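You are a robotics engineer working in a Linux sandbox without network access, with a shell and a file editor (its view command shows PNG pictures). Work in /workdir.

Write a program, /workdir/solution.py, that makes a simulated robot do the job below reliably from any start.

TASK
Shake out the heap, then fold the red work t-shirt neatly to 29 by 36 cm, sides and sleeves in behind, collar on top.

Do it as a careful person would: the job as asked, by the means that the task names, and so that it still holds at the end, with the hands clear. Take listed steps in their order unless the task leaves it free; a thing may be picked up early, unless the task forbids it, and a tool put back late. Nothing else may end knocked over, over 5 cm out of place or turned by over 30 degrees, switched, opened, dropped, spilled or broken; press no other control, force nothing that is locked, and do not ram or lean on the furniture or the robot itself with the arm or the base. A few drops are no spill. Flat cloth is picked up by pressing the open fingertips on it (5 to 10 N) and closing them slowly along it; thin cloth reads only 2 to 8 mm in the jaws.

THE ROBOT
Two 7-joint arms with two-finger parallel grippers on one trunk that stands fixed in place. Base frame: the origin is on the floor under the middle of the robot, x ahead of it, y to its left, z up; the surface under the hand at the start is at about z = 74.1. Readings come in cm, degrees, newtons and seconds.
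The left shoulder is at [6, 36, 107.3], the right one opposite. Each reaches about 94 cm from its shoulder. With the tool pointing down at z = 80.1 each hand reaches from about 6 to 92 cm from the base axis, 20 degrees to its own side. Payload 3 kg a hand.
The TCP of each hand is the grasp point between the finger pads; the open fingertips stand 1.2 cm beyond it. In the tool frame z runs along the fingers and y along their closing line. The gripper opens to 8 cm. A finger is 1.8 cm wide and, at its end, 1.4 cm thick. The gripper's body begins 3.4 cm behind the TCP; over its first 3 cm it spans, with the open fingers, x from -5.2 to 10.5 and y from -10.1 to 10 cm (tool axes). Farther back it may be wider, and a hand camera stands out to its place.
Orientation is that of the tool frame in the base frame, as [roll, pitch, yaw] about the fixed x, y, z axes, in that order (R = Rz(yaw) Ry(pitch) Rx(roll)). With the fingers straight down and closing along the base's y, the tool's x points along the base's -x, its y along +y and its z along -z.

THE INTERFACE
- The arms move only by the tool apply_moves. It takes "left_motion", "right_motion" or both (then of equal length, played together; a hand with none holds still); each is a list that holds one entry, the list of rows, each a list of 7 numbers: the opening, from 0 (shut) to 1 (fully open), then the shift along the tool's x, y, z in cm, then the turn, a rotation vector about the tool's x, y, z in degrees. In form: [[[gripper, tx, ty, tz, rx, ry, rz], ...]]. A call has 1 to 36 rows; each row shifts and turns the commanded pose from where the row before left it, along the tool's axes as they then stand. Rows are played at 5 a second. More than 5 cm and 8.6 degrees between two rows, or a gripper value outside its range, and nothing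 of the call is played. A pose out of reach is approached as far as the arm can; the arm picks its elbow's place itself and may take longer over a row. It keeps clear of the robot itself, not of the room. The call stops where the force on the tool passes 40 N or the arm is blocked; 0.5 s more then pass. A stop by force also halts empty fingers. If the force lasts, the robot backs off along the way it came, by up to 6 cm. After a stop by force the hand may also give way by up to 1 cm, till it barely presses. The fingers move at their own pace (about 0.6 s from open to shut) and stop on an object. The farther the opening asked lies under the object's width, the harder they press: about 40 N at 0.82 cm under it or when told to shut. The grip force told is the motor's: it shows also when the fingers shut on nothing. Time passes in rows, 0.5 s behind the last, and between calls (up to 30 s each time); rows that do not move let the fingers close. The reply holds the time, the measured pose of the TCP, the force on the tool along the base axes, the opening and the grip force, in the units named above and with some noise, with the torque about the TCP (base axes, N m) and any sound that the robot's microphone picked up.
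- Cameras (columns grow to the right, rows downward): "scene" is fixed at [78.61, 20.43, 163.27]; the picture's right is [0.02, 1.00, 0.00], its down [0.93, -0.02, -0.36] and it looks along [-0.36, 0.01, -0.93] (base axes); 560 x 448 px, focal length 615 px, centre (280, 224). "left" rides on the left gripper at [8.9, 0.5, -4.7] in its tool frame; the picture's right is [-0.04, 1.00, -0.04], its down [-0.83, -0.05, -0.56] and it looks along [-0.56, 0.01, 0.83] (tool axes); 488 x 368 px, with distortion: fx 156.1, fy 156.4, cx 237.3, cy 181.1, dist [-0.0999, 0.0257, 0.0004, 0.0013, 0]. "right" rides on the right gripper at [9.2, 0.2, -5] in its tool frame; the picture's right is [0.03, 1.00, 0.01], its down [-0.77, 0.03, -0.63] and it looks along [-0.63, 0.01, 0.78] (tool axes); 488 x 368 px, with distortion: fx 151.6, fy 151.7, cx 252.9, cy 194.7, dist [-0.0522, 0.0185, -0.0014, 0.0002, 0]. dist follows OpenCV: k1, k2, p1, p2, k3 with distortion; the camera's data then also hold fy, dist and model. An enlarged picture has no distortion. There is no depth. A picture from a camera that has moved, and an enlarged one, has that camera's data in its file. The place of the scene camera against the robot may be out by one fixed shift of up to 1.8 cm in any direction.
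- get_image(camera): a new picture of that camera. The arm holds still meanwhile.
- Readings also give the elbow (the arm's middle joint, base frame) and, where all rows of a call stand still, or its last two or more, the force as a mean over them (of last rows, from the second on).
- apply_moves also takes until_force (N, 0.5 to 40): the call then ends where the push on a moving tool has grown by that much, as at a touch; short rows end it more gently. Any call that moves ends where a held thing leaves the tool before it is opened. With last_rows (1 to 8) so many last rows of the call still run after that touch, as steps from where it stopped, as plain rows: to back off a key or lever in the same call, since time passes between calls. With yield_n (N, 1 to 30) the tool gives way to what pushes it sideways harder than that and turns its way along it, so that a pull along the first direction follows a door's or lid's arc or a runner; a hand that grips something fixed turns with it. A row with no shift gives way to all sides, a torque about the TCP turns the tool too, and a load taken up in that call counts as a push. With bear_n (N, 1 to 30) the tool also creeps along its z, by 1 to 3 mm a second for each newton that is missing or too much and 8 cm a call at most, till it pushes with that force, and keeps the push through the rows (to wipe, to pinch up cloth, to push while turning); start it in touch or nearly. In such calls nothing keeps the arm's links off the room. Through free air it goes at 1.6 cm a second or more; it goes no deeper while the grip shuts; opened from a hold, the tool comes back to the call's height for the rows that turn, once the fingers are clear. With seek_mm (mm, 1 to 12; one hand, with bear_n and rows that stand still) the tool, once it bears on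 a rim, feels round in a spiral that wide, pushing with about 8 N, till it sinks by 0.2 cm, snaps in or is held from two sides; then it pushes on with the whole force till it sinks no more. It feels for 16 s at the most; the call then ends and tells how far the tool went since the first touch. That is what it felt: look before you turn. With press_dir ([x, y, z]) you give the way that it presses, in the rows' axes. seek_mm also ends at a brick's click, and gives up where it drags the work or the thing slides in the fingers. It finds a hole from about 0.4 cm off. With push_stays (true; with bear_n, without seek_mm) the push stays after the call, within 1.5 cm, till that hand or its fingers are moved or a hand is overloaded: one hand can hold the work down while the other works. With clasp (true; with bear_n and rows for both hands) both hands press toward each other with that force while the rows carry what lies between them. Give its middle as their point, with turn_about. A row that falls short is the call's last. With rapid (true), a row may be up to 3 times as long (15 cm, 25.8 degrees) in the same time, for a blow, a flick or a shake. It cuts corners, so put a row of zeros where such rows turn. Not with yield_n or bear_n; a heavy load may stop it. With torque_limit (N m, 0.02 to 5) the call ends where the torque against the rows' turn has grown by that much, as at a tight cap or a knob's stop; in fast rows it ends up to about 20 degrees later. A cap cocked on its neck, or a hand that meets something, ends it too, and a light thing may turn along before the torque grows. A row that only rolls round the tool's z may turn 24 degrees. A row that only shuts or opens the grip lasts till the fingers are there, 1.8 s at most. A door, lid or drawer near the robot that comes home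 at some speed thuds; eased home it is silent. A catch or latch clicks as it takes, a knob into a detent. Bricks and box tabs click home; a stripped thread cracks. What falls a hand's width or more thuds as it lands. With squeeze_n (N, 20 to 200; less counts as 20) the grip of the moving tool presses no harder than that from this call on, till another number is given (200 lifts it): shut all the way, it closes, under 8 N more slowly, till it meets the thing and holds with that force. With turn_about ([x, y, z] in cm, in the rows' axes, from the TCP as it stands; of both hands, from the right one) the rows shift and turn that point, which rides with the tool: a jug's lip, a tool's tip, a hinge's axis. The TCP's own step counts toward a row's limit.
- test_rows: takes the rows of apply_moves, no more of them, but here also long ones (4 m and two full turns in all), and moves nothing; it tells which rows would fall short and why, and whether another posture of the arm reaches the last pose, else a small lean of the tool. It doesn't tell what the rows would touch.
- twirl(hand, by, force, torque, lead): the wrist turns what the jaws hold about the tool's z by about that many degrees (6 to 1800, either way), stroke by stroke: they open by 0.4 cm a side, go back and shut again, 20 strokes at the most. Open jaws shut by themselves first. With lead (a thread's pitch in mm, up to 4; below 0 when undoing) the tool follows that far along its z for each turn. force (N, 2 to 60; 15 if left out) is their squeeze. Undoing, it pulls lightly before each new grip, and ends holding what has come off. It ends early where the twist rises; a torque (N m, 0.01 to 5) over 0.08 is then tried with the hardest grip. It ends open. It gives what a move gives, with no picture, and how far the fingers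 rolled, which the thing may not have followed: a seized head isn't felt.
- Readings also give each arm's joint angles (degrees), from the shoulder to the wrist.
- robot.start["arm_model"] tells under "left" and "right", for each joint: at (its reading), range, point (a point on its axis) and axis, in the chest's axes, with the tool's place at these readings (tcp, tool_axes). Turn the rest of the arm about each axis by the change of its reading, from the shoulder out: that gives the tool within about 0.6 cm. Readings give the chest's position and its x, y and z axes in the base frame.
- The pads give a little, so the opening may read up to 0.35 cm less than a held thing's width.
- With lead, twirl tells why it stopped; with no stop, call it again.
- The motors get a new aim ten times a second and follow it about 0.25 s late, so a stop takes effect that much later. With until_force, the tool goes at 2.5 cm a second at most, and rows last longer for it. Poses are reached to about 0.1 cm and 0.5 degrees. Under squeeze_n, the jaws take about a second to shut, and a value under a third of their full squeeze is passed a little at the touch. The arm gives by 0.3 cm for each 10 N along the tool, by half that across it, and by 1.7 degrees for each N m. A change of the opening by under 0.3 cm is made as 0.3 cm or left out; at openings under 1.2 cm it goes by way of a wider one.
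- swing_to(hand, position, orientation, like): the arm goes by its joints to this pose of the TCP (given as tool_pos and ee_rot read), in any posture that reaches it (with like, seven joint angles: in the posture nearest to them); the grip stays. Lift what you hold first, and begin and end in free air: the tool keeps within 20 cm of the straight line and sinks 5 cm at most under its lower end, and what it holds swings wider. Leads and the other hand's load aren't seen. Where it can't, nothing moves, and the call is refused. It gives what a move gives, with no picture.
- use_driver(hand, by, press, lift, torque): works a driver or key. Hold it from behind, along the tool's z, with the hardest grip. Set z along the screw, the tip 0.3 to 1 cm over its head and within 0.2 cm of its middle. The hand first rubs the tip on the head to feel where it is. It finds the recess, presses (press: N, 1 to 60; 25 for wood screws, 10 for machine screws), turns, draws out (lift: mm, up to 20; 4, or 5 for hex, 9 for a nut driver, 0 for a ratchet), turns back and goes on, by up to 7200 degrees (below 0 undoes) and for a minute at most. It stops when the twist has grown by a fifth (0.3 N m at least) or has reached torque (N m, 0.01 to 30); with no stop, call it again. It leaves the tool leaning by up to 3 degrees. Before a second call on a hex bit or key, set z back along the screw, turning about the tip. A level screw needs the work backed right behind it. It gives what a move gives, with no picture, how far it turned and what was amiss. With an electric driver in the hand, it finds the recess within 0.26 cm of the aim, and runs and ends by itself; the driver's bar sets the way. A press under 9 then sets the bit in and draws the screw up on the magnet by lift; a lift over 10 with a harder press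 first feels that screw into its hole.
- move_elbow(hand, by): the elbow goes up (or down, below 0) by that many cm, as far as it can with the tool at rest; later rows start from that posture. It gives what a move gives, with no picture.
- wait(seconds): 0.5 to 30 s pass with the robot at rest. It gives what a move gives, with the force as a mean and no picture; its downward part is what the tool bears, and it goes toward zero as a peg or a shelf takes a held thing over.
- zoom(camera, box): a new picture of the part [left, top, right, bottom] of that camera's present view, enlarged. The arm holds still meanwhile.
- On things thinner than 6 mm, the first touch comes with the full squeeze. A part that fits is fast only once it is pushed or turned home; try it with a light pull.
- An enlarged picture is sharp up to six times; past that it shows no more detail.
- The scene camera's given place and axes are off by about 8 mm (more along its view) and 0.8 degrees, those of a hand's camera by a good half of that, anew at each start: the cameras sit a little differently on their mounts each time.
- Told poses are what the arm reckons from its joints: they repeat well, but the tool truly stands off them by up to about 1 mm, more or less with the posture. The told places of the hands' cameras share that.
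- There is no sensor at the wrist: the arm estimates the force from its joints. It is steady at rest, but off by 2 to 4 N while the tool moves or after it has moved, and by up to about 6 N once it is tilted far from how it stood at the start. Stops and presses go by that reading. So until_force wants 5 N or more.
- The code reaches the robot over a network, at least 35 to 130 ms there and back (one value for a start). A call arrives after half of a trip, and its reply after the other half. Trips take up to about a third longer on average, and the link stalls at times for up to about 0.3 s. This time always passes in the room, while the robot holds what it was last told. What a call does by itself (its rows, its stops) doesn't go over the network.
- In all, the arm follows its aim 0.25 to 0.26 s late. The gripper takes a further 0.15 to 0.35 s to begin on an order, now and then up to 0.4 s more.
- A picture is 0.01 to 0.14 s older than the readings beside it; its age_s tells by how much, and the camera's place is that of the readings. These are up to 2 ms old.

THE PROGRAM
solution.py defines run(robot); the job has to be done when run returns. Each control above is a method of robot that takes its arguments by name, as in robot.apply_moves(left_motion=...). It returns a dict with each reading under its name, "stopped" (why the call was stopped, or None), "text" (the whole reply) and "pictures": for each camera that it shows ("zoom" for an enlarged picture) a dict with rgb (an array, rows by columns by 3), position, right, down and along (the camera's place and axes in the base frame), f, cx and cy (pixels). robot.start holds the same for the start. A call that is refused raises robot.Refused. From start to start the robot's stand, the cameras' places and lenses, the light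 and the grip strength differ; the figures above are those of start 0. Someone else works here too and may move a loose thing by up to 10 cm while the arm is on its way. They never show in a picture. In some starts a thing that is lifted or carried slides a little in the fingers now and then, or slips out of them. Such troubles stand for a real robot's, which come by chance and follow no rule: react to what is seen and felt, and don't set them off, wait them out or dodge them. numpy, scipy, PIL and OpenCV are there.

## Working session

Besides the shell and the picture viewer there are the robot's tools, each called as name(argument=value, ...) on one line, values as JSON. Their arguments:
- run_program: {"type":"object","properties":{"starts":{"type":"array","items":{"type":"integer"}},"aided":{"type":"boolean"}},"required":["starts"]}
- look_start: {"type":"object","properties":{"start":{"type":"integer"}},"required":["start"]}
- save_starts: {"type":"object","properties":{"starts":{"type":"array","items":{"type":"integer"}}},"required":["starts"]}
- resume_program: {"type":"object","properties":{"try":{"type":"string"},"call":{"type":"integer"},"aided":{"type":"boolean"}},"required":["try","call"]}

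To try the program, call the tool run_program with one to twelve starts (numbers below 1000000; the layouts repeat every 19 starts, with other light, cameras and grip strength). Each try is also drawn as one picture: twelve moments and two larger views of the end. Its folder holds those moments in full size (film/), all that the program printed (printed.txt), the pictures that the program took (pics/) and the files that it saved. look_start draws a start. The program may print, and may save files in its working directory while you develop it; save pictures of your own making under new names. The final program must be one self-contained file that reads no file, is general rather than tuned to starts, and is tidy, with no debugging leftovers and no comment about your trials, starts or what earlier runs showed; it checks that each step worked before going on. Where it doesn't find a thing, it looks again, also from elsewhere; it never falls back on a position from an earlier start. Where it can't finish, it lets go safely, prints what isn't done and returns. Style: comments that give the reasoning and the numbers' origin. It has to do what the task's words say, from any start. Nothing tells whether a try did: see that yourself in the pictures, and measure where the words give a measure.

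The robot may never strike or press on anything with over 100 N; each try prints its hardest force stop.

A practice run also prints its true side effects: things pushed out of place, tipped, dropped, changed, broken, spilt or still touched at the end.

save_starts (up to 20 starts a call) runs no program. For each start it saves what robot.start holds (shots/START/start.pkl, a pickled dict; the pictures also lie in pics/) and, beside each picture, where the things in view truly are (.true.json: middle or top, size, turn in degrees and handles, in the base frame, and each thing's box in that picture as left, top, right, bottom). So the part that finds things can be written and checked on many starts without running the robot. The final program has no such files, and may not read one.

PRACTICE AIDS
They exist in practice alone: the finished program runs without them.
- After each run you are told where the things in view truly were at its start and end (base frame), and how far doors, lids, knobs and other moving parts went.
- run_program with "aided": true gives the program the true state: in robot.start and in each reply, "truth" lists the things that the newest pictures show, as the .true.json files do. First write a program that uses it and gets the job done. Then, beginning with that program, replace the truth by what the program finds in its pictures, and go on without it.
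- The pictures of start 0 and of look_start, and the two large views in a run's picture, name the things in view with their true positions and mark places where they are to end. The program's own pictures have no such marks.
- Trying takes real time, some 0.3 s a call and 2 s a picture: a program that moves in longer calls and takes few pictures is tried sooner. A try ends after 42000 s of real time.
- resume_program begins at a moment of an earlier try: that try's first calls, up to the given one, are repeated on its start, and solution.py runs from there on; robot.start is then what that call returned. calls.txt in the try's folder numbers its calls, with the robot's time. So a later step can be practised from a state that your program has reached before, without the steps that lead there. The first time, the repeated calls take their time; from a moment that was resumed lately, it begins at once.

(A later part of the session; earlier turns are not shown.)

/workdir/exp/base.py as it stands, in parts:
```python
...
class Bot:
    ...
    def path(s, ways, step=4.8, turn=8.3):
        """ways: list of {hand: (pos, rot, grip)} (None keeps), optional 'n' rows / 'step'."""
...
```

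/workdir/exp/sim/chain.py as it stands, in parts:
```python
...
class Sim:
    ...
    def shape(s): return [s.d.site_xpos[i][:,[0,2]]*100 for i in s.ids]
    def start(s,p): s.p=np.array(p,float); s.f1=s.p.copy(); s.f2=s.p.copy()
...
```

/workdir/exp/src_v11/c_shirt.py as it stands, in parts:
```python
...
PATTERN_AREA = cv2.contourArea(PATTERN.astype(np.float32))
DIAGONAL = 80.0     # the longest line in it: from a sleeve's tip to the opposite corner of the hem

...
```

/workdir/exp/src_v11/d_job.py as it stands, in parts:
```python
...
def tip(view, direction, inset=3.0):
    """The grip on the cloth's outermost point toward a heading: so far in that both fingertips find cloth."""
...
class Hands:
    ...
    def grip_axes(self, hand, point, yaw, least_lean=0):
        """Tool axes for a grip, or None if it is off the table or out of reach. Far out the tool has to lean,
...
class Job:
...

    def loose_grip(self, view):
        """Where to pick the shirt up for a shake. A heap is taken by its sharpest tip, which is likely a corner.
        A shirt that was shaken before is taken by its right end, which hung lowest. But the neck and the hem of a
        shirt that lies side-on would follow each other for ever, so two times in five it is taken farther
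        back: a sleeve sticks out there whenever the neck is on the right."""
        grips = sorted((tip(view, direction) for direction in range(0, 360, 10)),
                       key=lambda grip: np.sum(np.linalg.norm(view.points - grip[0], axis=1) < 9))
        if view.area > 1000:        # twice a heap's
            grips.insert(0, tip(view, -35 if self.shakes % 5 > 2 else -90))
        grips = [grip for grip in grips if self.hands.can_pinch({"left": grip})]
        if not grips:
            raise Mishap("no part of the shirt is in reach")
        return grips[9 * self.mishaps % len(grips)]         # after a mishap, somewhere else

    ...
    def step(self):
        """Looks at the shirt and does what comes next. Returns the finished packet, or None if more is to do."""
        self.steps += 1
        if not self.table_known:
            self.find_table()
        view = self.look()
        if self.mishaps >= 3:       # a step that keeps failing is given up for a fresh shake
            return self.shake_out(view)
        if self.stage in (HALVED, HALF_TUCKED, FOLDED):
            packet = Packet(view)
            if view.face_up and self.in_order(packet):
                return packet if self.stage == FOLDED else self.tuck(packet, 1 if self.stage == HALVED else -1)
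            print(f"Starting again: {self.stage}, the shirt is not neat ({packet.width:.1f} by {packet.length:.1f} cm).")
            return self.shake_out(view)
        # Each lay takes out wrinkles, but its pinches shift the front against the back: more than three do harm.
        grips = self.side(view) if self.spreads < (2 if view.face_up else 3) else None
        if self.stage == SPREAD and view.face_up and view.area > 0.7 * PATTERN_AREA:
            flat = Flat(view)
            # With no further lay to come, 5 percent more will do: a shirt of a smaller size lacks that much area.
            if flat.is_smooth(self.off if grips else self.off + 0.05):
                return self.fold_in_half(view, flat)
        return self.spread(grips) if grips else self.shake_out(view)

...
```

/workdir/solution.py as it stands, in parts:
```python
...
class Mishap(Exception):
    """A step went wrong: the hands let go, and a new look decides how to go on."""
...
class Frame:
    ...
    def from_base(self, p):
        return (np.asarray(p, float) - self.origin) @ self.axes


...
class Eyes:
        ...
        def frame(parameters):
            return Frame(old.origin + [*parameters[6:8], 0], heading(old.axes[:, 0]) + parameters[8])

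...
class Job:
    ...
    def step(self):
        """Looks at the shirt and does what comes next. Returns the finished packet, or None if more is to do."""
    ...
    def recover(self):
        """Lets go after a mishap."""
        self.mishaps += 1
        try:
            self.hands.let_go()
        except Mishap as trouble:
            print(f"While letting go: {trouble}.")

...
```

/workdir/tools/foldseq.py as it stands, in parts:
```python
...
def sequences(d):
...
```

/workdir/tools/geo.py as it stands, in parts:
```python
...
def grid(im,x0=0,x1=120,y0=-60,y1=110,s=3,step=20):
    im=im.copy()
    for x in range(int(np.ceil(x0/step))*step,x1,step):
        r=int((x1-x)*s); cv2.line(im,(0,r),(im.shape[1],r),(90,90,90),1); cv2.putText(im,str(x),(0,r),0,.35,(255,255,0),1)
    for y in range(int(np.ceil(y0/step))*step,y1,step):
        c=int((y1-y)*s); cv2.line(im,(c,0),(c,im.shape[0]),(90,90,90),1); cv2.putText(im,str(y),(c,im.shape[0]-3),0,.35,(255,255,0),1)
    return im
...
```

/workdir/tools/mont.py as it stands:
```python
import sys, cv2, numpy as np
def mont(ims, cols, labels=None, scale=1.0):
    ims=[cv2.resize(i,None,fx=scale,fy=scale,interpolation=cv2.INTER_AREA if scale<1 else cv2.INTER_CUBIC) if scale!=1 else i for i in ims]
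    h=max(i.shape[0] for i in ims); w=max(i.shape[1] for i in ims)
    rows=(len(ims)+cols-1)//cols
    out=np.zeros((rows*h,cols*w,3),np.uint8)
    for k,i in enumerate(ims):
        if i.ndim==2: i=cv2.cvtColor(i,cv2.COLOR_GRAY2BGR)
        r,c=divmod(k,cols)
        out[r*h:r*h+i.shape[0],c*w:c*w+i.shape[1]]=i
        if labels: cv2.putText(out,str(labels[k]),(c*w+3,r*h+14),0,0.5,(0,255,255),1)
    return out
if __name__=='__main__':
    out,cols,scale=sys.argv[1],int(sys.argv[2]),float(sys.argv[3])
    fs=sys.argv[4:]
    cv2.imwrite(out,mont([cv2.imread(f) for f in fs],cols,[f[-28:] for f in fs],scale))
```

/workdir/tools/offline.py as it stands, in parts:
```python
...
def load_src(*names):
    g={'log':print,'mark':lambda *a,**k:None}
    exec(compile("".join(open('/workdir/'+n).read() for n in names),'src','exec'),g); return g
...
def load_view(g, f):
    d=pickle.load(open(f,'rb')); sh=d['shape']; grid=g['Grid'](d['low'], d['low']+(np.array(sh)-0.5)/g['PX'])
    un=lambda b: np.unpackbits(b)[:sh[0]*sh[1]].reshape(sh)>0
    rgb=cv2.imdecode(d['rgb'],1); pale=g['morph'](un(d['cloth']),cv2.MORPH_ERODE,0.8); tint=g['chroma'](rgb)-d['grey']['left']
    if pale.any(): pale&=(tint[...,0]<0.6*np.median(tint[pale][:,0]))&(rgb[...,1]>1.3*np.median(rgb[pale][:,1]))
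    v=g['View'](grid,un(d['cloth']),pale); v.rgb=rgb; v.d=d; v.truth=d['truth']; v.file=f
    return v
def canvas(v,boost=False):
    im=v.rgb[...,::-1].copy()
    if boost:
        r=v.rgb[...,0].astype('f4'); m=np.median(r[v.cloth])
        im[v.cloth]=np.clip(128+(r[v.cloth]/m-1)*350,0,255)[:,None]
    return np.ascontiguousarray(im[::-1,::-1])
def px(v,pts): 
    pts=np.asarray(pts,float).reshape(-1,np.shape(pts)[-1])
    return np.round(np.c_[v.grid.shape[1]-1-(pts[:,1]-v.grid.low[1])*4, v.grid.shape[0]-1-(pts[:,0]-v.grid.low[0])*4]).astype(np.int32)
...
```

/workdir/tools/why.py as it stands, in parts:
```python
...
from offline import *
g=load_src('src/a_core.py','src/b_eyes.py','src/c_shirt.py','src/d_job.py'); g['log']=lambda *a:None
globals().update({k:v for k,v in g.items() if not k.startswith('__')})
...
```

View /workdir/view/a.png

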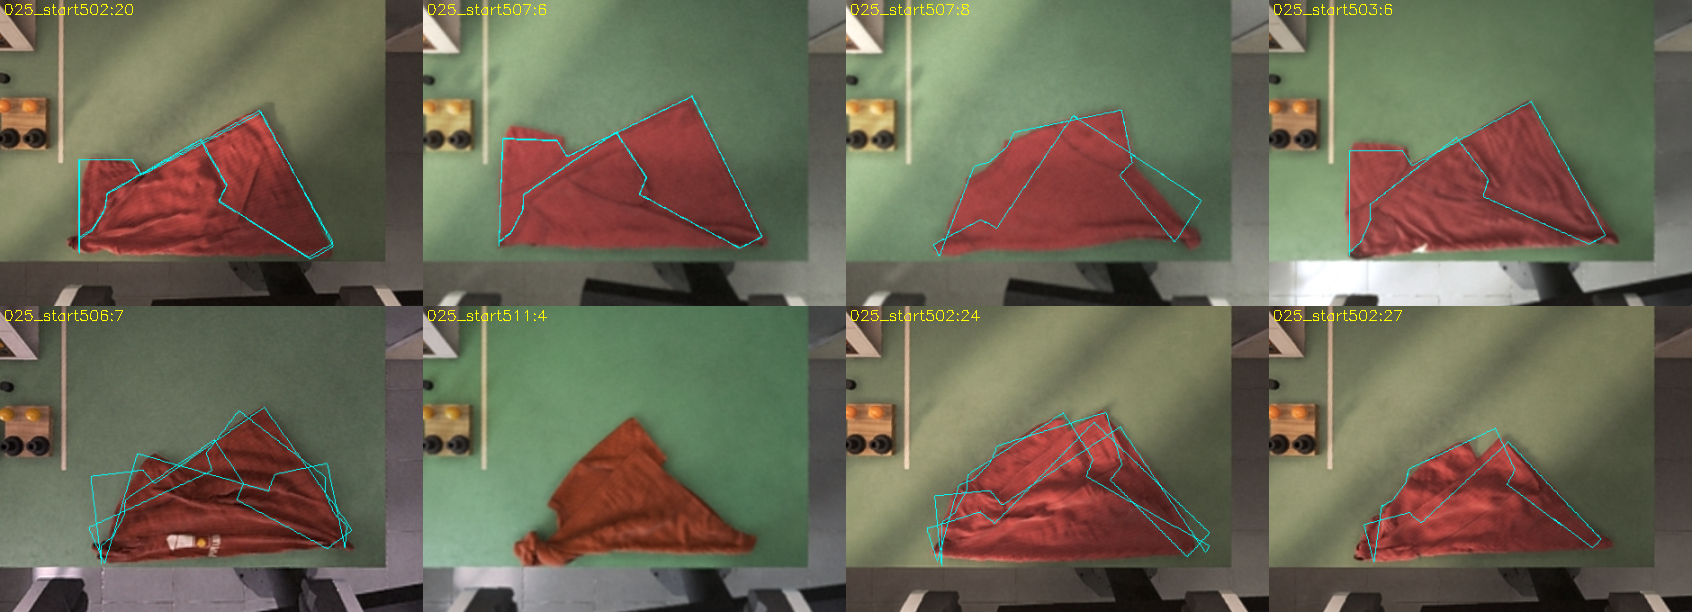

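```bash
cd /workdir && for d in runs/024_*; do echo -n "${d: -3}: "; grep -o "'open': [0-9.]*" $d/log.txt | cut -d' ' -f2 | sort -n | tail -1; done | tr '\n' ' '; echo; nproc; cat > tools/fuzz.py <<'EOF'
"""Runs every saved view through every stage of the tidy program with a kinematic robot; prints any exception but Mishap."""
import sys,traceback,io,contextlib,warnings; sys.path.insert(0,'/workdir/tools')
from offline import *
from scipy.spatial.transform import Rotation as Rot
from multiprocessing import Pool
g=load_src('solution.py'); START=pickle.load(open('/workdir/shots/0/start.pkl','rb')); cv2.setNumThreads(1)
class R:
    class Refused(Exception): pass
    def __init__(s): s.start=START; s.s={k:v for k,v in START.items() if k!='pictures'}; s.s['stopped']=None; s.low=99
    def swing_to(s,hand,position,orientation,like=None):
        s.s[hand+'_tool_pos']=position; s.s[hand+'_ee_rot']=orientation; return dict(s.s)
    def apply_moves(s,**k):
        for h in ('left','right'):
            if h+'_motion' in k:
                p=np.array(s.s[h+'_tool_pos'],float); M=g['turn']('xyz',s.s[h+'_ee_rot']); f=3 if k.get('rapid') else 1
                for r in k[h+'_motion'][0]:
                    assert np.linalg.norm(r[1:4])<=5*f and np.linalg.norm(r[4:])<=8.6*f and 0<=r[0]<=1,r
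                    p=p+M@r[1:4]; M=M@Rot.from_rotvec(r[4:],degrees=True).as_matrix()
                    assert s.arms.frame.from_base(p)[2]>1.15
                s.s[h+'_tool_pos']=p.tolist(); s.s[h+'_ee_rot']=Rot.from_matrix(M).as_euler('xyz',degrees=True).tolist(); s.s[h+'_finger_gap']=max(r[0]*8,0.45)
        return dict(s.s)
fit=g['fit_layouts']
def one(f):
    try: v=load_view(g,f)
    except Exception: return 0,[]
    if v.grid.shape[1]<500 or v.area<150: return 0,[]
    memo=[]; g['fit_layouts']=lambda view:(memo or memo.append(fit(view)) or memo)[0]; bad=[]
    for st in ("LOOSE","SPREAD","HALVED","HALF_TUCKED","FOLDED"):
        r=R(); job=g['Job'](r); r.arms=job.arms; e=job.eyes
        job.arms.frame=g['Frame'](v.d['origin'],g['heading'](v.d['axes'][:,0]))
        e.deep,e.clutter,e.grid=v.d['deep'],np.array([29,94.]),v.grid
        e.top_view=lambda *a,**k: v; e.cloth_on=lambda h: False; e.hanging_length=lambda *a: 77.
        job.table_known=True; job.spreads=1; job.steps=40; job.stage=g[st]; job.shakes=len(f)%5
        try:
            with contextlib.redirect_stdout(io.StringIO()): job.step()
        except g['Mishap']: job.recover()
        except Exception: bad.append((f,st,traceback.format_exc()[-350:]))
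    return 1,bad
if __name__=='__main__':
    fs=[f for d in sys.argv[1:] for f in sorted(glob.glob(d+'/v*.pkl'))]
    with Pool() as p: res=p.map(one,fs,chunksize=4)
    bad=[b for _,bs in res for b in bs]; print('views',sum(n for n,_ in res),'exceptions',len(bad))
    for b in bad[:8]: print(*b)
EOF
time OMP_NUM_THREADS=1 OPENBLAS_NUM_THREADS=1 timeout 560 python tools/fuzz.py runs/02[045]_* runs/019_* 2>&1 | tail -60
```

```text
112: 0.87 300: 0.89 303: 0.89 306: 0.9 400: 0.88 401: 0.83 402: 0.87 403: 0.84 404: 0.89 405: 0.88 406: 0.91 407: 0.88 
2
views 657 exceptions 0
real	2m20.419s
user	4m33.463s
sys	0m2.668s
```

```bash
cd /workdir && python - <<'EOF'
p='src/d_job.py'; s=open(p).read()
a=s.index('    def loose_grip'); b=s.index('        grips = [grip for grip in grips if self.hands.can_pinch')
s=s[:a]+'''    def loose_grip(self, view):
        """Where to pick the shirt up for a shake: best by a sleeve, and else by any corner.
        Failing all other clues, the sharpest tip of the outline is likely one."""
        grips = sorted((tip(view, direction) for direction in range(0, 360, 10)),
                       key=lambda grip: np.sum(np.linalg.norm(view.points - grip[0], axis=1) < 9))
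        if view.area > OPEN_AREA:       # it was spread, so its far end is a sleeve
            grips.insert(0, tip(view, 0))
        elif view.area > 1000:          # twice a heap's: it was shaken before, and its right end hung lowest
            # The neck and the hem of a shirt that lies side-on would follow each other for ever. So two times in
            # five it is taken farther back, where a sleeve sticks out whenever the neck is on the right.
            grips.insert(0, tip(view, -35 if self.shakes % 5 > 2 else -90))
'''+s[b:]
assert s.count('view.area > 0.7 * PATTERN_AREA')==1
s=s.replace('view.area > 0.7 * PATTERN_AREA','view.area > OPEN_AREA')
open(p,'w').write(s)
p='src/c_shirt.py'; s=open(p).read()
s=s.replace('''DIAGONAL = 80.0 ''','''OPEN_AREA = 0.75 * PATTERN_AREA     # halfway between lying doubled and lying flat
DIAGONAL = 80.0 ''')
open(p,'w').write(s)
EOF
cat > /tmp/lg.py <<'EOF'
import sys; sys.path.insert(0,'/workdir/tools')
from offline import *
g=load_src('src/a_core.py','src/b_eyes.py','src/c_shirt.py','src/d_job.py'); g['log']=lambda *a:None
class R: start=pickle.load(open('/workdir/shots/0/start.pkl','rb'))
ims=[];labs=[]
for f in sorted(glob.glob('runs/025_*/v*.pkl')+glob.glob('runs/024_start401/v*.pkl')):
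    v=load_view(g,f)
    if v.grid.shape[1]<500 or v.area<g['OPEN_AREA'] or not (v.face_up or '502' in f): continue
    job=g['Job'](R); job.arms.frame=g['Frame'](v.d['origin'],g['heading'](v.d['axes'][:,0]))
    p,yaw=job.loose_grip(v); ax=job.hands.grip_axes('left',p,yaw); im=canvas(v)
    cv2.circle(im,tuple(px(v,[p])[0]),7,(255,255,0),-1)
    ims.append(im[-340:,150:530]); labs.append(f.split('start')[-1][:7]+' lean %.0f a%.2f'%(np.degrees(np.arccos(-ax[2,2])),v.area/g['PATTERN_AREA']))
cv2.imwrite('/workdir/view/a.png',mont(ims,7,labs,0.65))
EOF
python /tmp/lg.py
```

```text
/tmp/lg.py:12: RuntimeWarning: invalid value encountered in arccos
  ims.append(im[-340:,150:530]); labs.append(f.split('start')[-1][:7]+' lean %.0f a%.2f'%(np.degrees(np.arccos(-ax[2,2])),v.area/g['PATTERN_AREA']))
```

View /workdir/view/a.png

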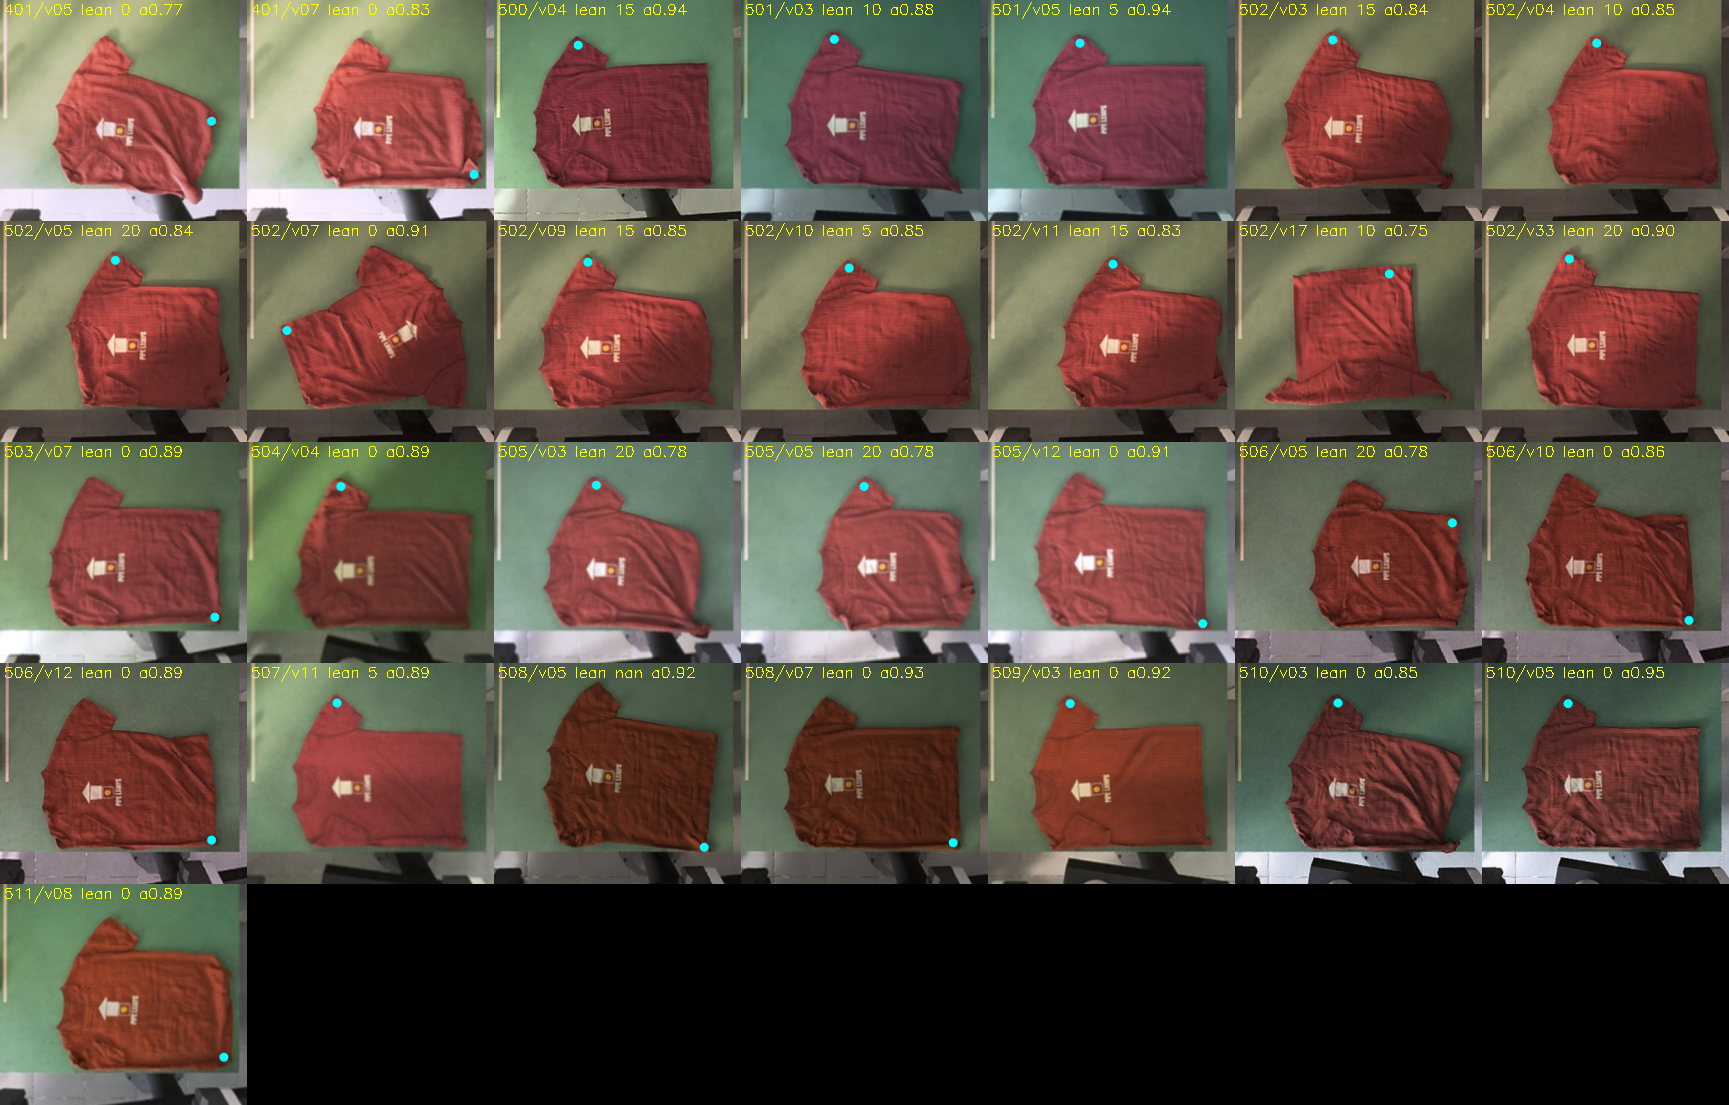

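```bash
cd /workdir && python tools/final.py && cp -r src exp/src_v12 && cp solution.py exp/solution_v12_tidy.py && diff exp/solution_v11_tidy.py solution.py; OMP_NUM_THREADS=1 OPENBLAS_NUM_THREADS=1 timeout 500 python tools/fuzz.py runs/025_* | tail
```

```text
undefined set()
unused names set()
unused attributes set()
lines 1141 longest 123 over 125: 0
473a474
> OPEN_AREA = 0.75 * PATTERN_AREA     # halfway between lying doubled and lying flat
948,951c949,950
<         """Where to pick the shirt up for a shake. A heap is taken by its sharpest tip, which is likely a corner.
<         A shirt that was shaken before is taken by its right end, which hung lowest. But the neck and the hem of a
<         shirt that lies side-on would follow each other for ever, so two times in five it is taken farther
<         back: a sleeve sticks out there whenever the neck is on the right."""
---
>         """Where to pick the shirt up for a shake: best by a sleeve, and else by any corner.
>         Failing all other clues, the sharpest tip of the outline is likely one."""
954c953,957
<         if view.area > 1000:        # twice a heap's
---
>         if view.area > OPEN_AREA:       # it was spread, so its far end is a sleeve
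>             grips.insert(0, tip(view, 0))
>         elif view.area > 1000:          # twice a heap's: it was shaken before, and its right end hung lowest
>             # The neck and the hem of a shirt that lies side-on would follow each other for ever. So two times in
>             # five it is taken farther back, where a sleeve sticks out whenever the neck is on the right.
1099c1102
<         if self.stage == SPREAD and view.face_up and view.area > 0.7 * PATTERN_AREA:
---
>         if self.stage == SPREAD and view.face_up and view.area > OPEN_AREA:
views 147 exceptions 0
```

run_program(starts=[512,513,514,515,516,517,518,521,524,525,526,529], aided=false)

```text
start 512: the program ran to its end; ended at 304 s after 121 calls; force stops 0; side effects: none; picture: runs/026_start512/film.png
truly, at the start (base frame, cm): red work t-shirt middle [54.7, 36.7, 77.4], its own corners (two of the hem, then the upper outer ends) [[56.8, 27.5, 73.4], [52.7, 37.5, 73.2], [68.2, 30.5, 74.2], [49.8, 29.1, 73.1]], the middle of its top edge [56.3, 48.0, 73.5], 12% lying open
truly, at the end (base frame, cm): red work t-shirt middle [52.4, 19.7, 74.2], its own corners (two of the hem, then the upper outer ends) [[44.7, 10.4, 75.1], [40.8, 20.6, 73.5], [45.9, 13.5, 73.1], [50.4, 21.5, 73.8]], the middle of its top edge [33.9, 15.8, 73.2], 30% lying open
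The shirt is folded, collar on top, to 29.2 by 37.7 cm.

start 513: the program ran to its end; ended at 913 s after 369 calls; force stops 0; side effects: none; picture: runs/026_start513/film.png
truly, at the start (base frame, cm): red work t-shirt middle [66.4, 26.1, 77.9], its own corners (two of the hem, then the upper outer ends) [[67.4, 33.2, 74.3], [67.1, 23.2, 74.3], [48.3, 28.9, 74.2], [73.8, 30.1, 74.2]], the middle of its top edge [60.5, 19.2, 74.3], 14% lying open
truly, at the end (base frame, cm): red work t-shirt middle [57.5, 9.3, 75.5], its own corners (two of the hem, then the upper outer ends) [[43.5, 7.4, 74.3], [43.0, 13.5, 74.3], [54.4, 4.3, 74.2], [52.1, 11.0, 74.6]], the middle of its top edge [39.9, 12.7, 74.3], 29% lying open
Starting again: folded, the shirt is not neat (28.0 by 35.4 cm).
The shirt is folded, collar on top, to 29.0 by 35.7 cm.

start 514: the program ran to its end; ended at 781 s after 307 calls; force stops 0; side effects: none; picture: runs/026_start514/film.png
truly, at the start (base frame, cm): red work t-shirt middle [62.9, 23.5, 78.0], its own corners (two of the hem, then the upper outer ends) [[63.1, 14.1, 74.0], [61.1, 24.7, 73.8], [74.9, 14.7, 74.8], [56.6, 17.0, 73.7]], the middle of its top edge [66.7, 34.2, 74.1], 12% lying open
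truly, at the end (base frame, cm): red work t-shirt middle [57.8, 10.2, 75.0], its own corners (two of the hem, then the upper outer ends) [[47.2, 9.1, 74.9], [43.1, 18.4, 73.8], [51.6, 8.4, 73.7], [51.8, 8.2, 74.7]], the middle of its top edge [39.9, 8.6, 73.8], 29% lying open
The shirt is folded, collar on top, to 30.1 by 34.6 cm.

start 515: the program ran to its end; ended at 437 s after 165 calls; force stops 0; side effects: none; picture: runs/026_start515/film.png
truly, at the start (base frame, cm): red work t-shirt middle [69.9, 20.8, 78.2], its own corners (two of the hem, then the upper outer ends) [[70.5, 30.1, 74.2], [71.6, 19.5, 74.0], [58.7, 30.5, 75.0], [76.8, 26.7, 73.9]], the middle of its top edge [65.2, 10.4, 74.3], 12% lying open
truly, at the end (base frame, cm): red work t-shirt middle [59.3, 9.5, 75.2], its own corners (two of the hem, then the upper outer ends) [[46.7, 9.5, 74.0], [46.2, 19.2, 74.0], [51.4, 17.3, 74.4], [59.4, 12.8, 74.2]], the middle of its top edge [40.8, 10.2, 74.0], 29% lying open
The shirt is folded, collar on top, to 29.5 by 36.0 cm.

start 516: the program ran to its end; ended at 326 s after 118 calls; force stops 0; side effects: none; picture: runs/026_start516/film.png
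truly, at the start (base frame, cm): red work t-shirt middle [65.1, 18.0, 78.3], its own corners (two of the hem, then the upper outer ends) [[64.5, 8.6, 74.2], [63.4, 19.3, 74.0], [76.3, 8.2, 75.1], [58.2, 12.1, 74.0]], the middle of its top edge [69.8, 28.4, 74.3], 12% lying open
truly, at the end (base frame, cm): red work t-shirt middle [59.1, 3.8, 75.0], its own corners (two of the hem, then the upper outer ends) [[43.1, 0.5, 74.2], [47.1, 8.9, 74.4], [49.8, -0.3, 74.1], [57.2, 6.3, 74.8]], the middle of its top edge [40.6, 6.1, 74.1], 29% lying open
The shirt is folded, collar on top, to 29.0 by 37.1 cm.

start 517: the program ran to its end; ended at 501 s after 205 calls; force stops 0; side effects: none; picture: runs/026_start517/film.png
truly, at the start (base frame, cm): red work t-shirt middle [61.9, 14.3, 78.0], its own corners (two of the hem, then the upper outer ends) [[63.7, 6.4, 74.2], [65.6, 17.3, 74.2], [70.2, 7.1, 74.2], [56.6, 10.0, 74.1]], the middle of its top edge [70.7, 26.9, 74.4], 14% lying open
truly, at the end (base frame, cm): red work t-shirt middle [55.1, 4.9, 75.3], its own corners (two of the hem, then the upper outer ends) [[39.4, 4.4, 74.4], [42.1, 15.0, 74.2], [49.2, 3.2, 74.1], [54.2, 9.0, 75.2]], the middle of its top edge [37.2, 6.2, 74.2], 29% lying open
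The shirt is folded, collar on top, to 29.5 by 35.5 cm.

start 518: the program ran to its end; ended at 420 s after 164 calls; force stops 0; side effects: none; picture: runs/026_start518/film.png
truly, at the start (base frame, cm): red work t-shirt middle [60.0, 32.1, 78.6], its own corners (two of the hem, then the upper outer ends) [[61.0, 40.0, 74.9], [64.6, 34.5, 75.0], [49.0, 41.7, 76.0], [68.0, 42.7, 74.9]], the middle of its top edge [60.0, 23.5, 75.2], 14% lying open
truly, at the end (base frame, cm): red work t-shirt middle [55.0, 18.9, 76.1], its own corners (two of the hem, then the upper outer ends) [[39.7, 13.9, 75.7], [39.7, 22.5, 74.9], [51.1, 14.7, 74.9], [52.1, 22.2, 75.8]], the middle of its top edge [37.2, 17.7, 75.1], 28% lying open
The shirt is folded, collar on top, to 28.6 by 35.5 cm.

start 521: the program ran to its end; ended at 405 s after 158 calls; force stops 0; side effects: none; picture: runs/026_start521/film.png
truly, at the start (base frame, cm): red work t-shirt middle [64.4, 26.8, 78.3], its own corners (two of the hem, then the upper outer ends) [[64.0, 36.1, 74.2], [66.2, 25.6, 74.0], [52.2, 35.3, 75.0], [70.6, 33.4, 74.0]], the middle of its top edge [60.9, 16.0, 74.3], 12% lying open
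truly, at the end (base frame, cm): red work t-shirt middle [54.4, 10.6, 75.1], its own corners (two of the hem, then the upper outer ends) [[41.6, 6.9, 74.3], [40.9, 17.3, 74.0], [46.4, 9.5, 74.0], [53.6, 13.2, 75.4]], the middle of its top edge [35.3, 8.6, 74.0], 29% lying open
The shirt is folded, collar on top, to 29.7 by 36.3 cm.

start 524: the program ran to its end; ended at 540 s after 219 calls; force stops 0; side effects: none; picture: runs/026_start524/film.png
truly, at the start (base frame, cm): red work t-shirt middle [66.0, 22.7, 78.3], its own corners (two of the hem, then the upper outer ends) [[66.3, 32.0, 74.3], [67.7, 21.4, 74.1], [54.5, 32.1, 75.1], [72.7, 28.8, 74.0]], the middle of its top edge [61.7, 12.2, 74.4], 12% lying open
truly, at the end (base frame, cm): red work t-shirt middle [55.1, 10.0, 75.1], its own corners (two of the hem, then the upper outer ends) [[42.0, 8.5, 74.5], [41.5, 19.1, 74.1], [48.8, 9.4, 74.1], [53.1, 13.5, 74.4]], the middle of its top edge [37.2, 9.4, 74.1], 28% lying open
The shirt is folded, collar on top, to 29.0 by 34.2 cm.

start 525: the program ran to its end; ended at 1042 s after 426 calls; force stops 0; side effects: none; picture: runs/026_start525/film.png
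truly, at the start (base frame, cm): red work t-shirt middle [67.7, 19.2, 77.5], its own corners (two of the hem, then the upper outer ends) [[68.5, 28.5, 73.5], [69.3, 17.8, 73.3], [56.7, 29.2, 74.3], [74.7, 24.9, 73.2]], the middle of its top edge [62.7, 8.9, 73.6], 12% lying open
truly, at the end (base frame, cm): red work t-shirt middle [56.9, 5.9, 74.3], its own corners (two of the hem, then the upper outer ends) [[43.8, 4.1, 73.6], [44.5, 13.5, 73.3], [48.9, 4.8, 73.2], [55.0, 10.5, 74.3]], the middle of its top edge [38.6, 7.2, 73.3], 28% lying open
The shirt is folded, collar on top, to 29.0 by 35.1 cm.

start 526: the program ran to its end; ended at 1379 s after 525 calls; force stops 0; side effects: none; picture: runs/026_start526/film.png
truly, at the start (base frame, cm): red work t-shirt middle [56.9, 38.6, 77.0], its own corners (two of the hem, then the upper outer ends) [[58.2, 25.9, 73.8], [53.5, 35.9, 73.6], [66.9, 38.7, 73.7], [50.2, 27.9, 73.5]], the middle of its top edge [51.9, 51.2, 73.5], 15% lying open
truly, at the end (base frame, cm): red work t-shirt middle [54.1, 21.2, 74.4], its own corners (two of the hem, then the upper outer ends) [[39.6, 13.4, 73.8], [38.0, 24.1, 73.5], [49.9, 15.7, 73.5], [51.2, 24.2, 74.1]], the middle of its top edge [36.6, 18.0, 73.6], 28% lying open
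Starting again: folded, the shirt is not neat (29.8 by 34.3 cm).
Starting again: folded, the shirt is not neat (28.3 by 34.5 cm).
The shirt is folded, collar on top, to 28.7 by 35.0 cm.

start 529: the program ran to its end; ended at 1041 s after 417 calls; force stops 0; side effects: none; picture: runs/026_start529/film.png
truly, at the start (base frame, cm): red work t-shirt middle [58.3, 38.4, 78.5], its own corners (two of the hem, then the upper outer ends) [[56.0, 47.5, 74.4], [60.3, 37.7, 74.3], [44.6, 44.3, 75.3], [63.0, 46.2, 74.2]], the middle of its top edge [57.0, 27.1, 74.5], 12% lying open
truly, at the end (base frame, cm): red work t-shirt middle [51.4, 20.6, 75.1], its own corners (two of the hem, then the upper outer ends) [[35.8, 12.2, 74.6], [36.5, 23.0, 74.3], [43.5, 16.4, 74.2], [51.3, 25.1, 75.0]], the middle of its top edge [33.9, 15.3, 75.0], 29% lying open
The shirt is folded, collar on top, to 28.2 by 35.0 cm.
```

```bash
cd /workdir && R=runs/026_start; python tools/replay.py ${R}512:73.05 ${R}513:74.15 ${R}514:73.65 ${R}515:73.85 ${R}516:73.95 ${R}517:74.05 ${R}518:74.85 ${R}521:73.95 ${R}524:73.95 ${R}525:73.15 ${R}526:73.45 ${R}529:74.15; python tools/ends.py runs/026_*; python - <<'EOF'
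import sys,glob,cv2; sys.path.insert(0,'tools')
from mont import mont
ds=sorted(glob.glob('runs/026_*'))
cv2.imwrite('view/b.png',mont([cv2.imread(sorted(glob.glob(d+'/film/*.png'))[-1])[:,70:570] for d in ds],4,[d[-3:] for d in ds],0.9))
EOF
```

```text
runs/026_start512 6 views; zooms 24 24 calibrated True
runs/026_start513 17 views; zooms 65 65 calibrated True
runs/026_start514 13 views; zooms 55 55 calibrated True
runs/026_start515 8 views; zooms 30 30 calibrated True
runs/026_start516 6 views; zooms 24 24 calibrated True
runs/026_start517 9 views; zooms 37 37 calibrated True
runs/026_start518 8 views; zooms 30 30 calibrated True
runs/026_start521 8 views; zooms 30 30 calibrated True
runs/026_start524 10 views; zooms 40 40 calibrated True
runs/026_start525 18 views; zooms 76 76 calibrated True
runs/026_start526 26 views; zooms 92 92 calibrated True
runs/026_start529 18 views; zooms 74 74 calibrated True
512 box 30.0 x 37.8 | W29.2 L37.5 sides 13.7/15.8 fill 0.94 dent 0.50
513 box 29.8 x 35.8 | W29.0 L35.7 sides 13.6/15.8 fill 0.95 dent 0.75
514 box 30.9 x 34.9 | W30.1 L34.6 sides 15.4/14.7 fill 0.92 dent 0.75
515 box 30.2 x 36.0 | W29.5 L36.0 sides 16.3/13.7 fill 0.91 dent 0.61
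516 box 30.0 x 37.5 | W29.2 L37.1 sides 13.2/16.0 fill 0.93 dent 0.75
517 box 30.2 x 35.5 | W29.5 L35.5 sides 15.9/14.2 fill 0.94 dent 0.37
518 box 29.6 x 35.8 | W28.6 L35.5 sides 14.1/14.9 fill 0.94 dent 0.60
521 box 30.7 x 36.5 | W29.7 L36.4 sides 15.5/14.7 fill 0.93 dent 0.50
524 box 29.6 x 34.5 | W28.7 L34.2 sides 15.7/13.3 fill 0.93 dent 0.50
525 box 29.8 x 35.8 | W29.0 L35.3 sides 14.6/14.3 fill 0.92 dent 0.50
526 box 29.6 x 35.5 | W28.6 L35.0 sides 14.0/15.0 fill 0.95 dent 0.75
529 box 29.0 x 35.5 | W28.2 L35.0 sides 14.8/13.9 fill 0.95 dent 0.83
```

View /workdir/view/a.png

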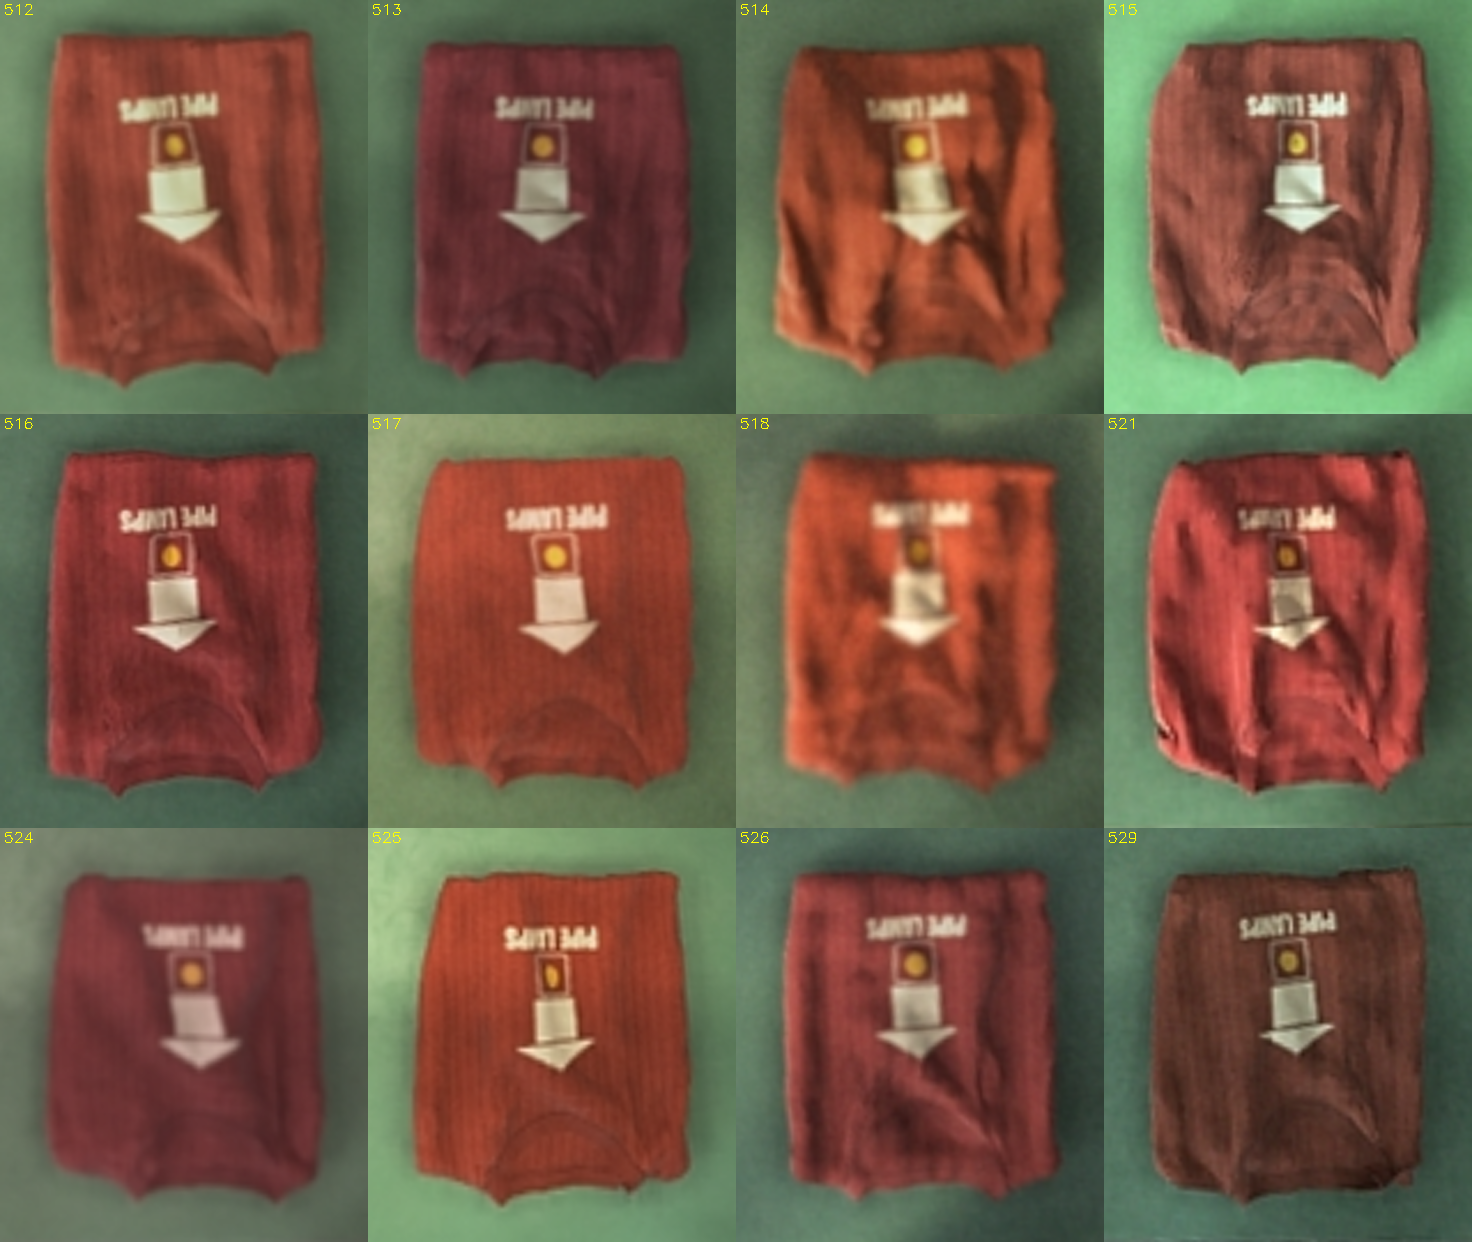

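View /workdir/view/b.png

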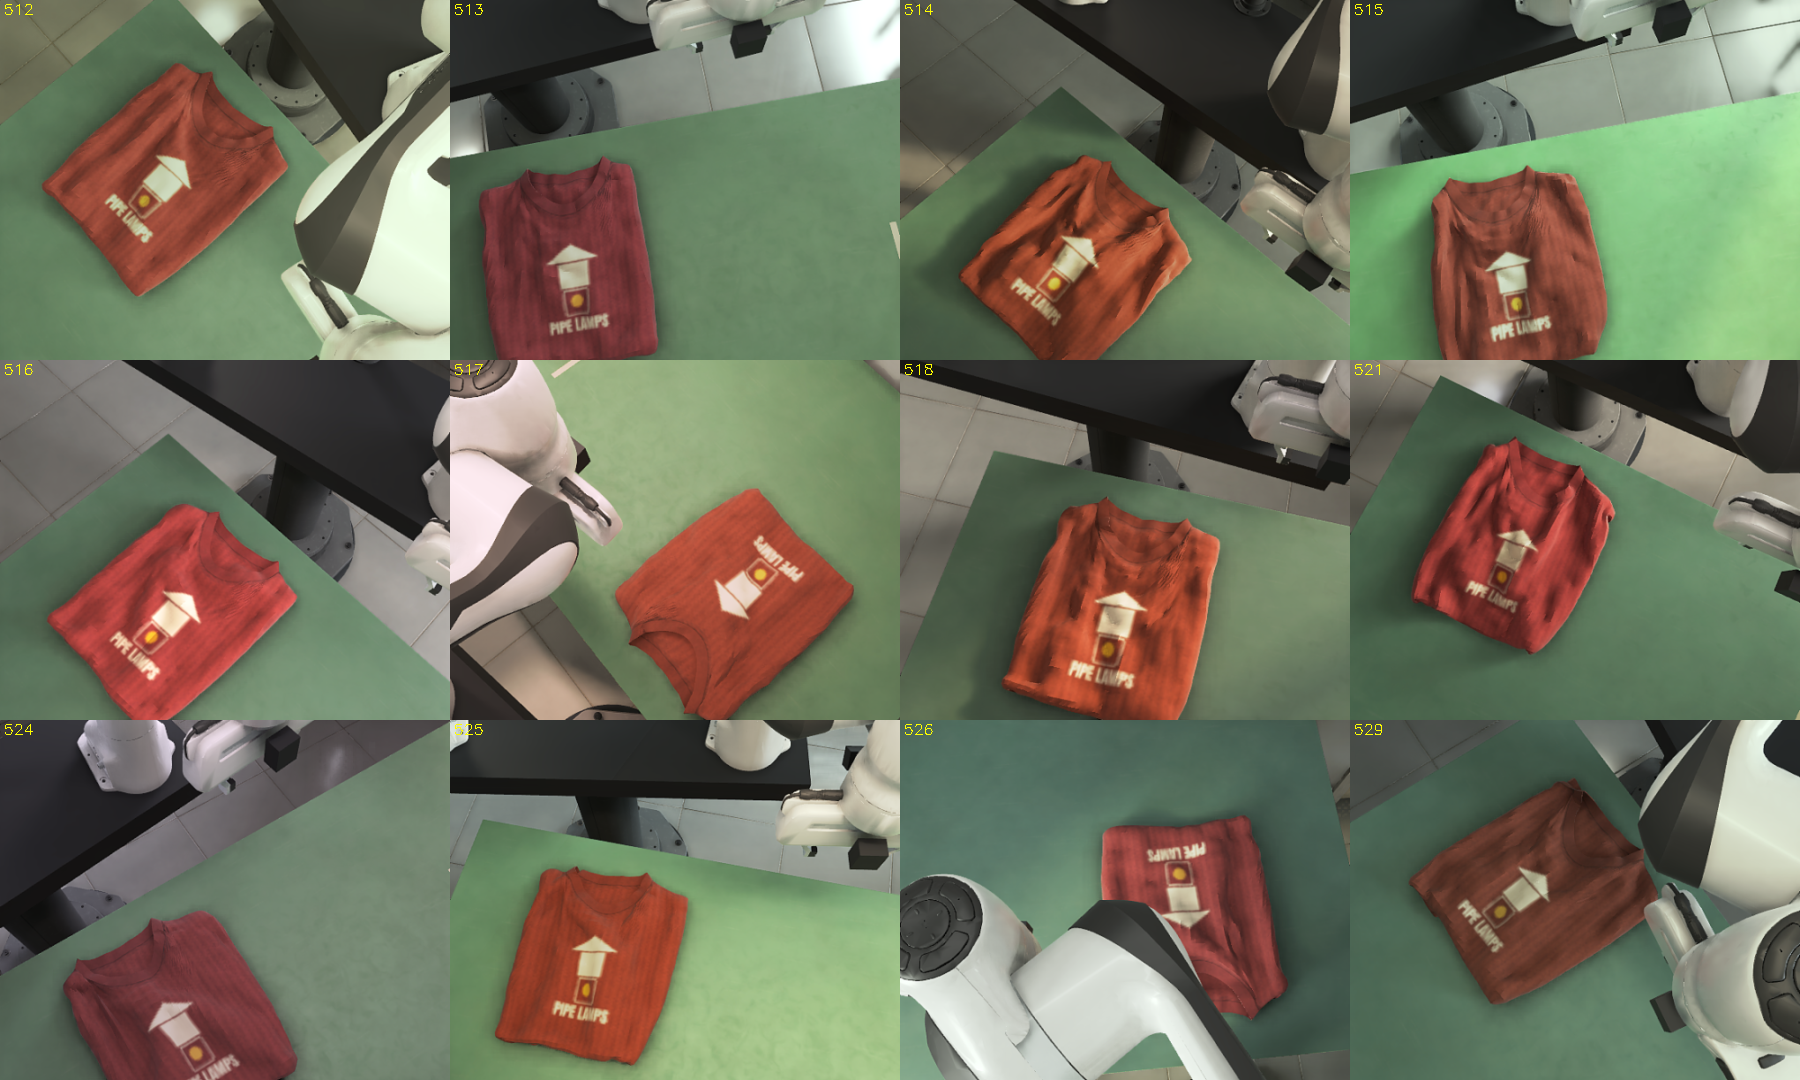

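```bash
cd /workdir && python tools/foldseq.py 1.0 runs/026_start513 runs/026_start526 runs/026_start514 && python - <<'EOF'
import sys; sys.path.insert(0,'/workdir/tools')
from foldseq import *
for d in ('runs/026_start513','runs/026_start526'):
    for s in sequences(d): p=g['Packet'](s[-1]); print(s[-1].file,'fill %.2f dent %.2f'%(p.fill,p.dent))
EOF
cmp solution.py runs/026_start512/solution.py && echo "solution.py is the file that was run"; grep -nE "open\(|pickle|imwrite|truth|trial|debug" solution.py
```

```text
513 v05 F 67.0 46.5 0.7 0.911 | L35.7 W60.0 25.3/31.3 f0.81 | L35.9 W48.1 13.4/31.3 f0.80 | L35.4 W28.2 14.6/13.9 f0.94
513 v14 F 66.2 46.8 2.9 0.921 | L35.7 W61.4 27.0/29.4 f0.81 | L35.5 W46.7 13.0/29.9 f0.81 | L35.7 W29.0 13.6/15.8 f0.95
526 v07 F 66.3 44.4 0.9 0.875 | L34.6 W47.2 22.2/24.2 f0.90 | L34.5 W37.5 13.3/24.2 f0.93 | L34.2 W29.6 15.3/14.2 f0.93
526 v15 F 66.7 47.0 3.6 0.924 | L35.0 W55.0 26.1/26.2 f0.85 | L34.6 W40.0 12.9/26.2 f0.88 | L34.6 W28.3 13.5/15.2 f0.96
526 v23 F 66.8 45.3 1.9 0.901 | L34.7 W52.0 25.5/24.9 f0.87 | L35.0 W38.0 13.0/25.2 f0.92 | L35.0 W28.6 14.0/15.0 f0.95
514 v10 F 66.8 45.1 1.5 0.890 | L34.9 W50.8 25.9/24.4 f0.88 | L34.6 W38.3 12.8/24.6 f0.90 | L34.6 W30.1 15.4/14.7 f0.92
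runs/026_start513/v08_c174.pkl fill 0.94 dent 1.25
runs/026_start513/v17_c368.pkl fill 0.95 dent 0.75
runs/026_start526/v10_c204.pkl fill 0.93 dent 1.25
runs/026_start526/v18_c368.pkl fill 0.96 dent 1.75
runs/026_start526/v26_c523.pkl fill 0.95 dent 0.75
solution.py is the file that was run
```

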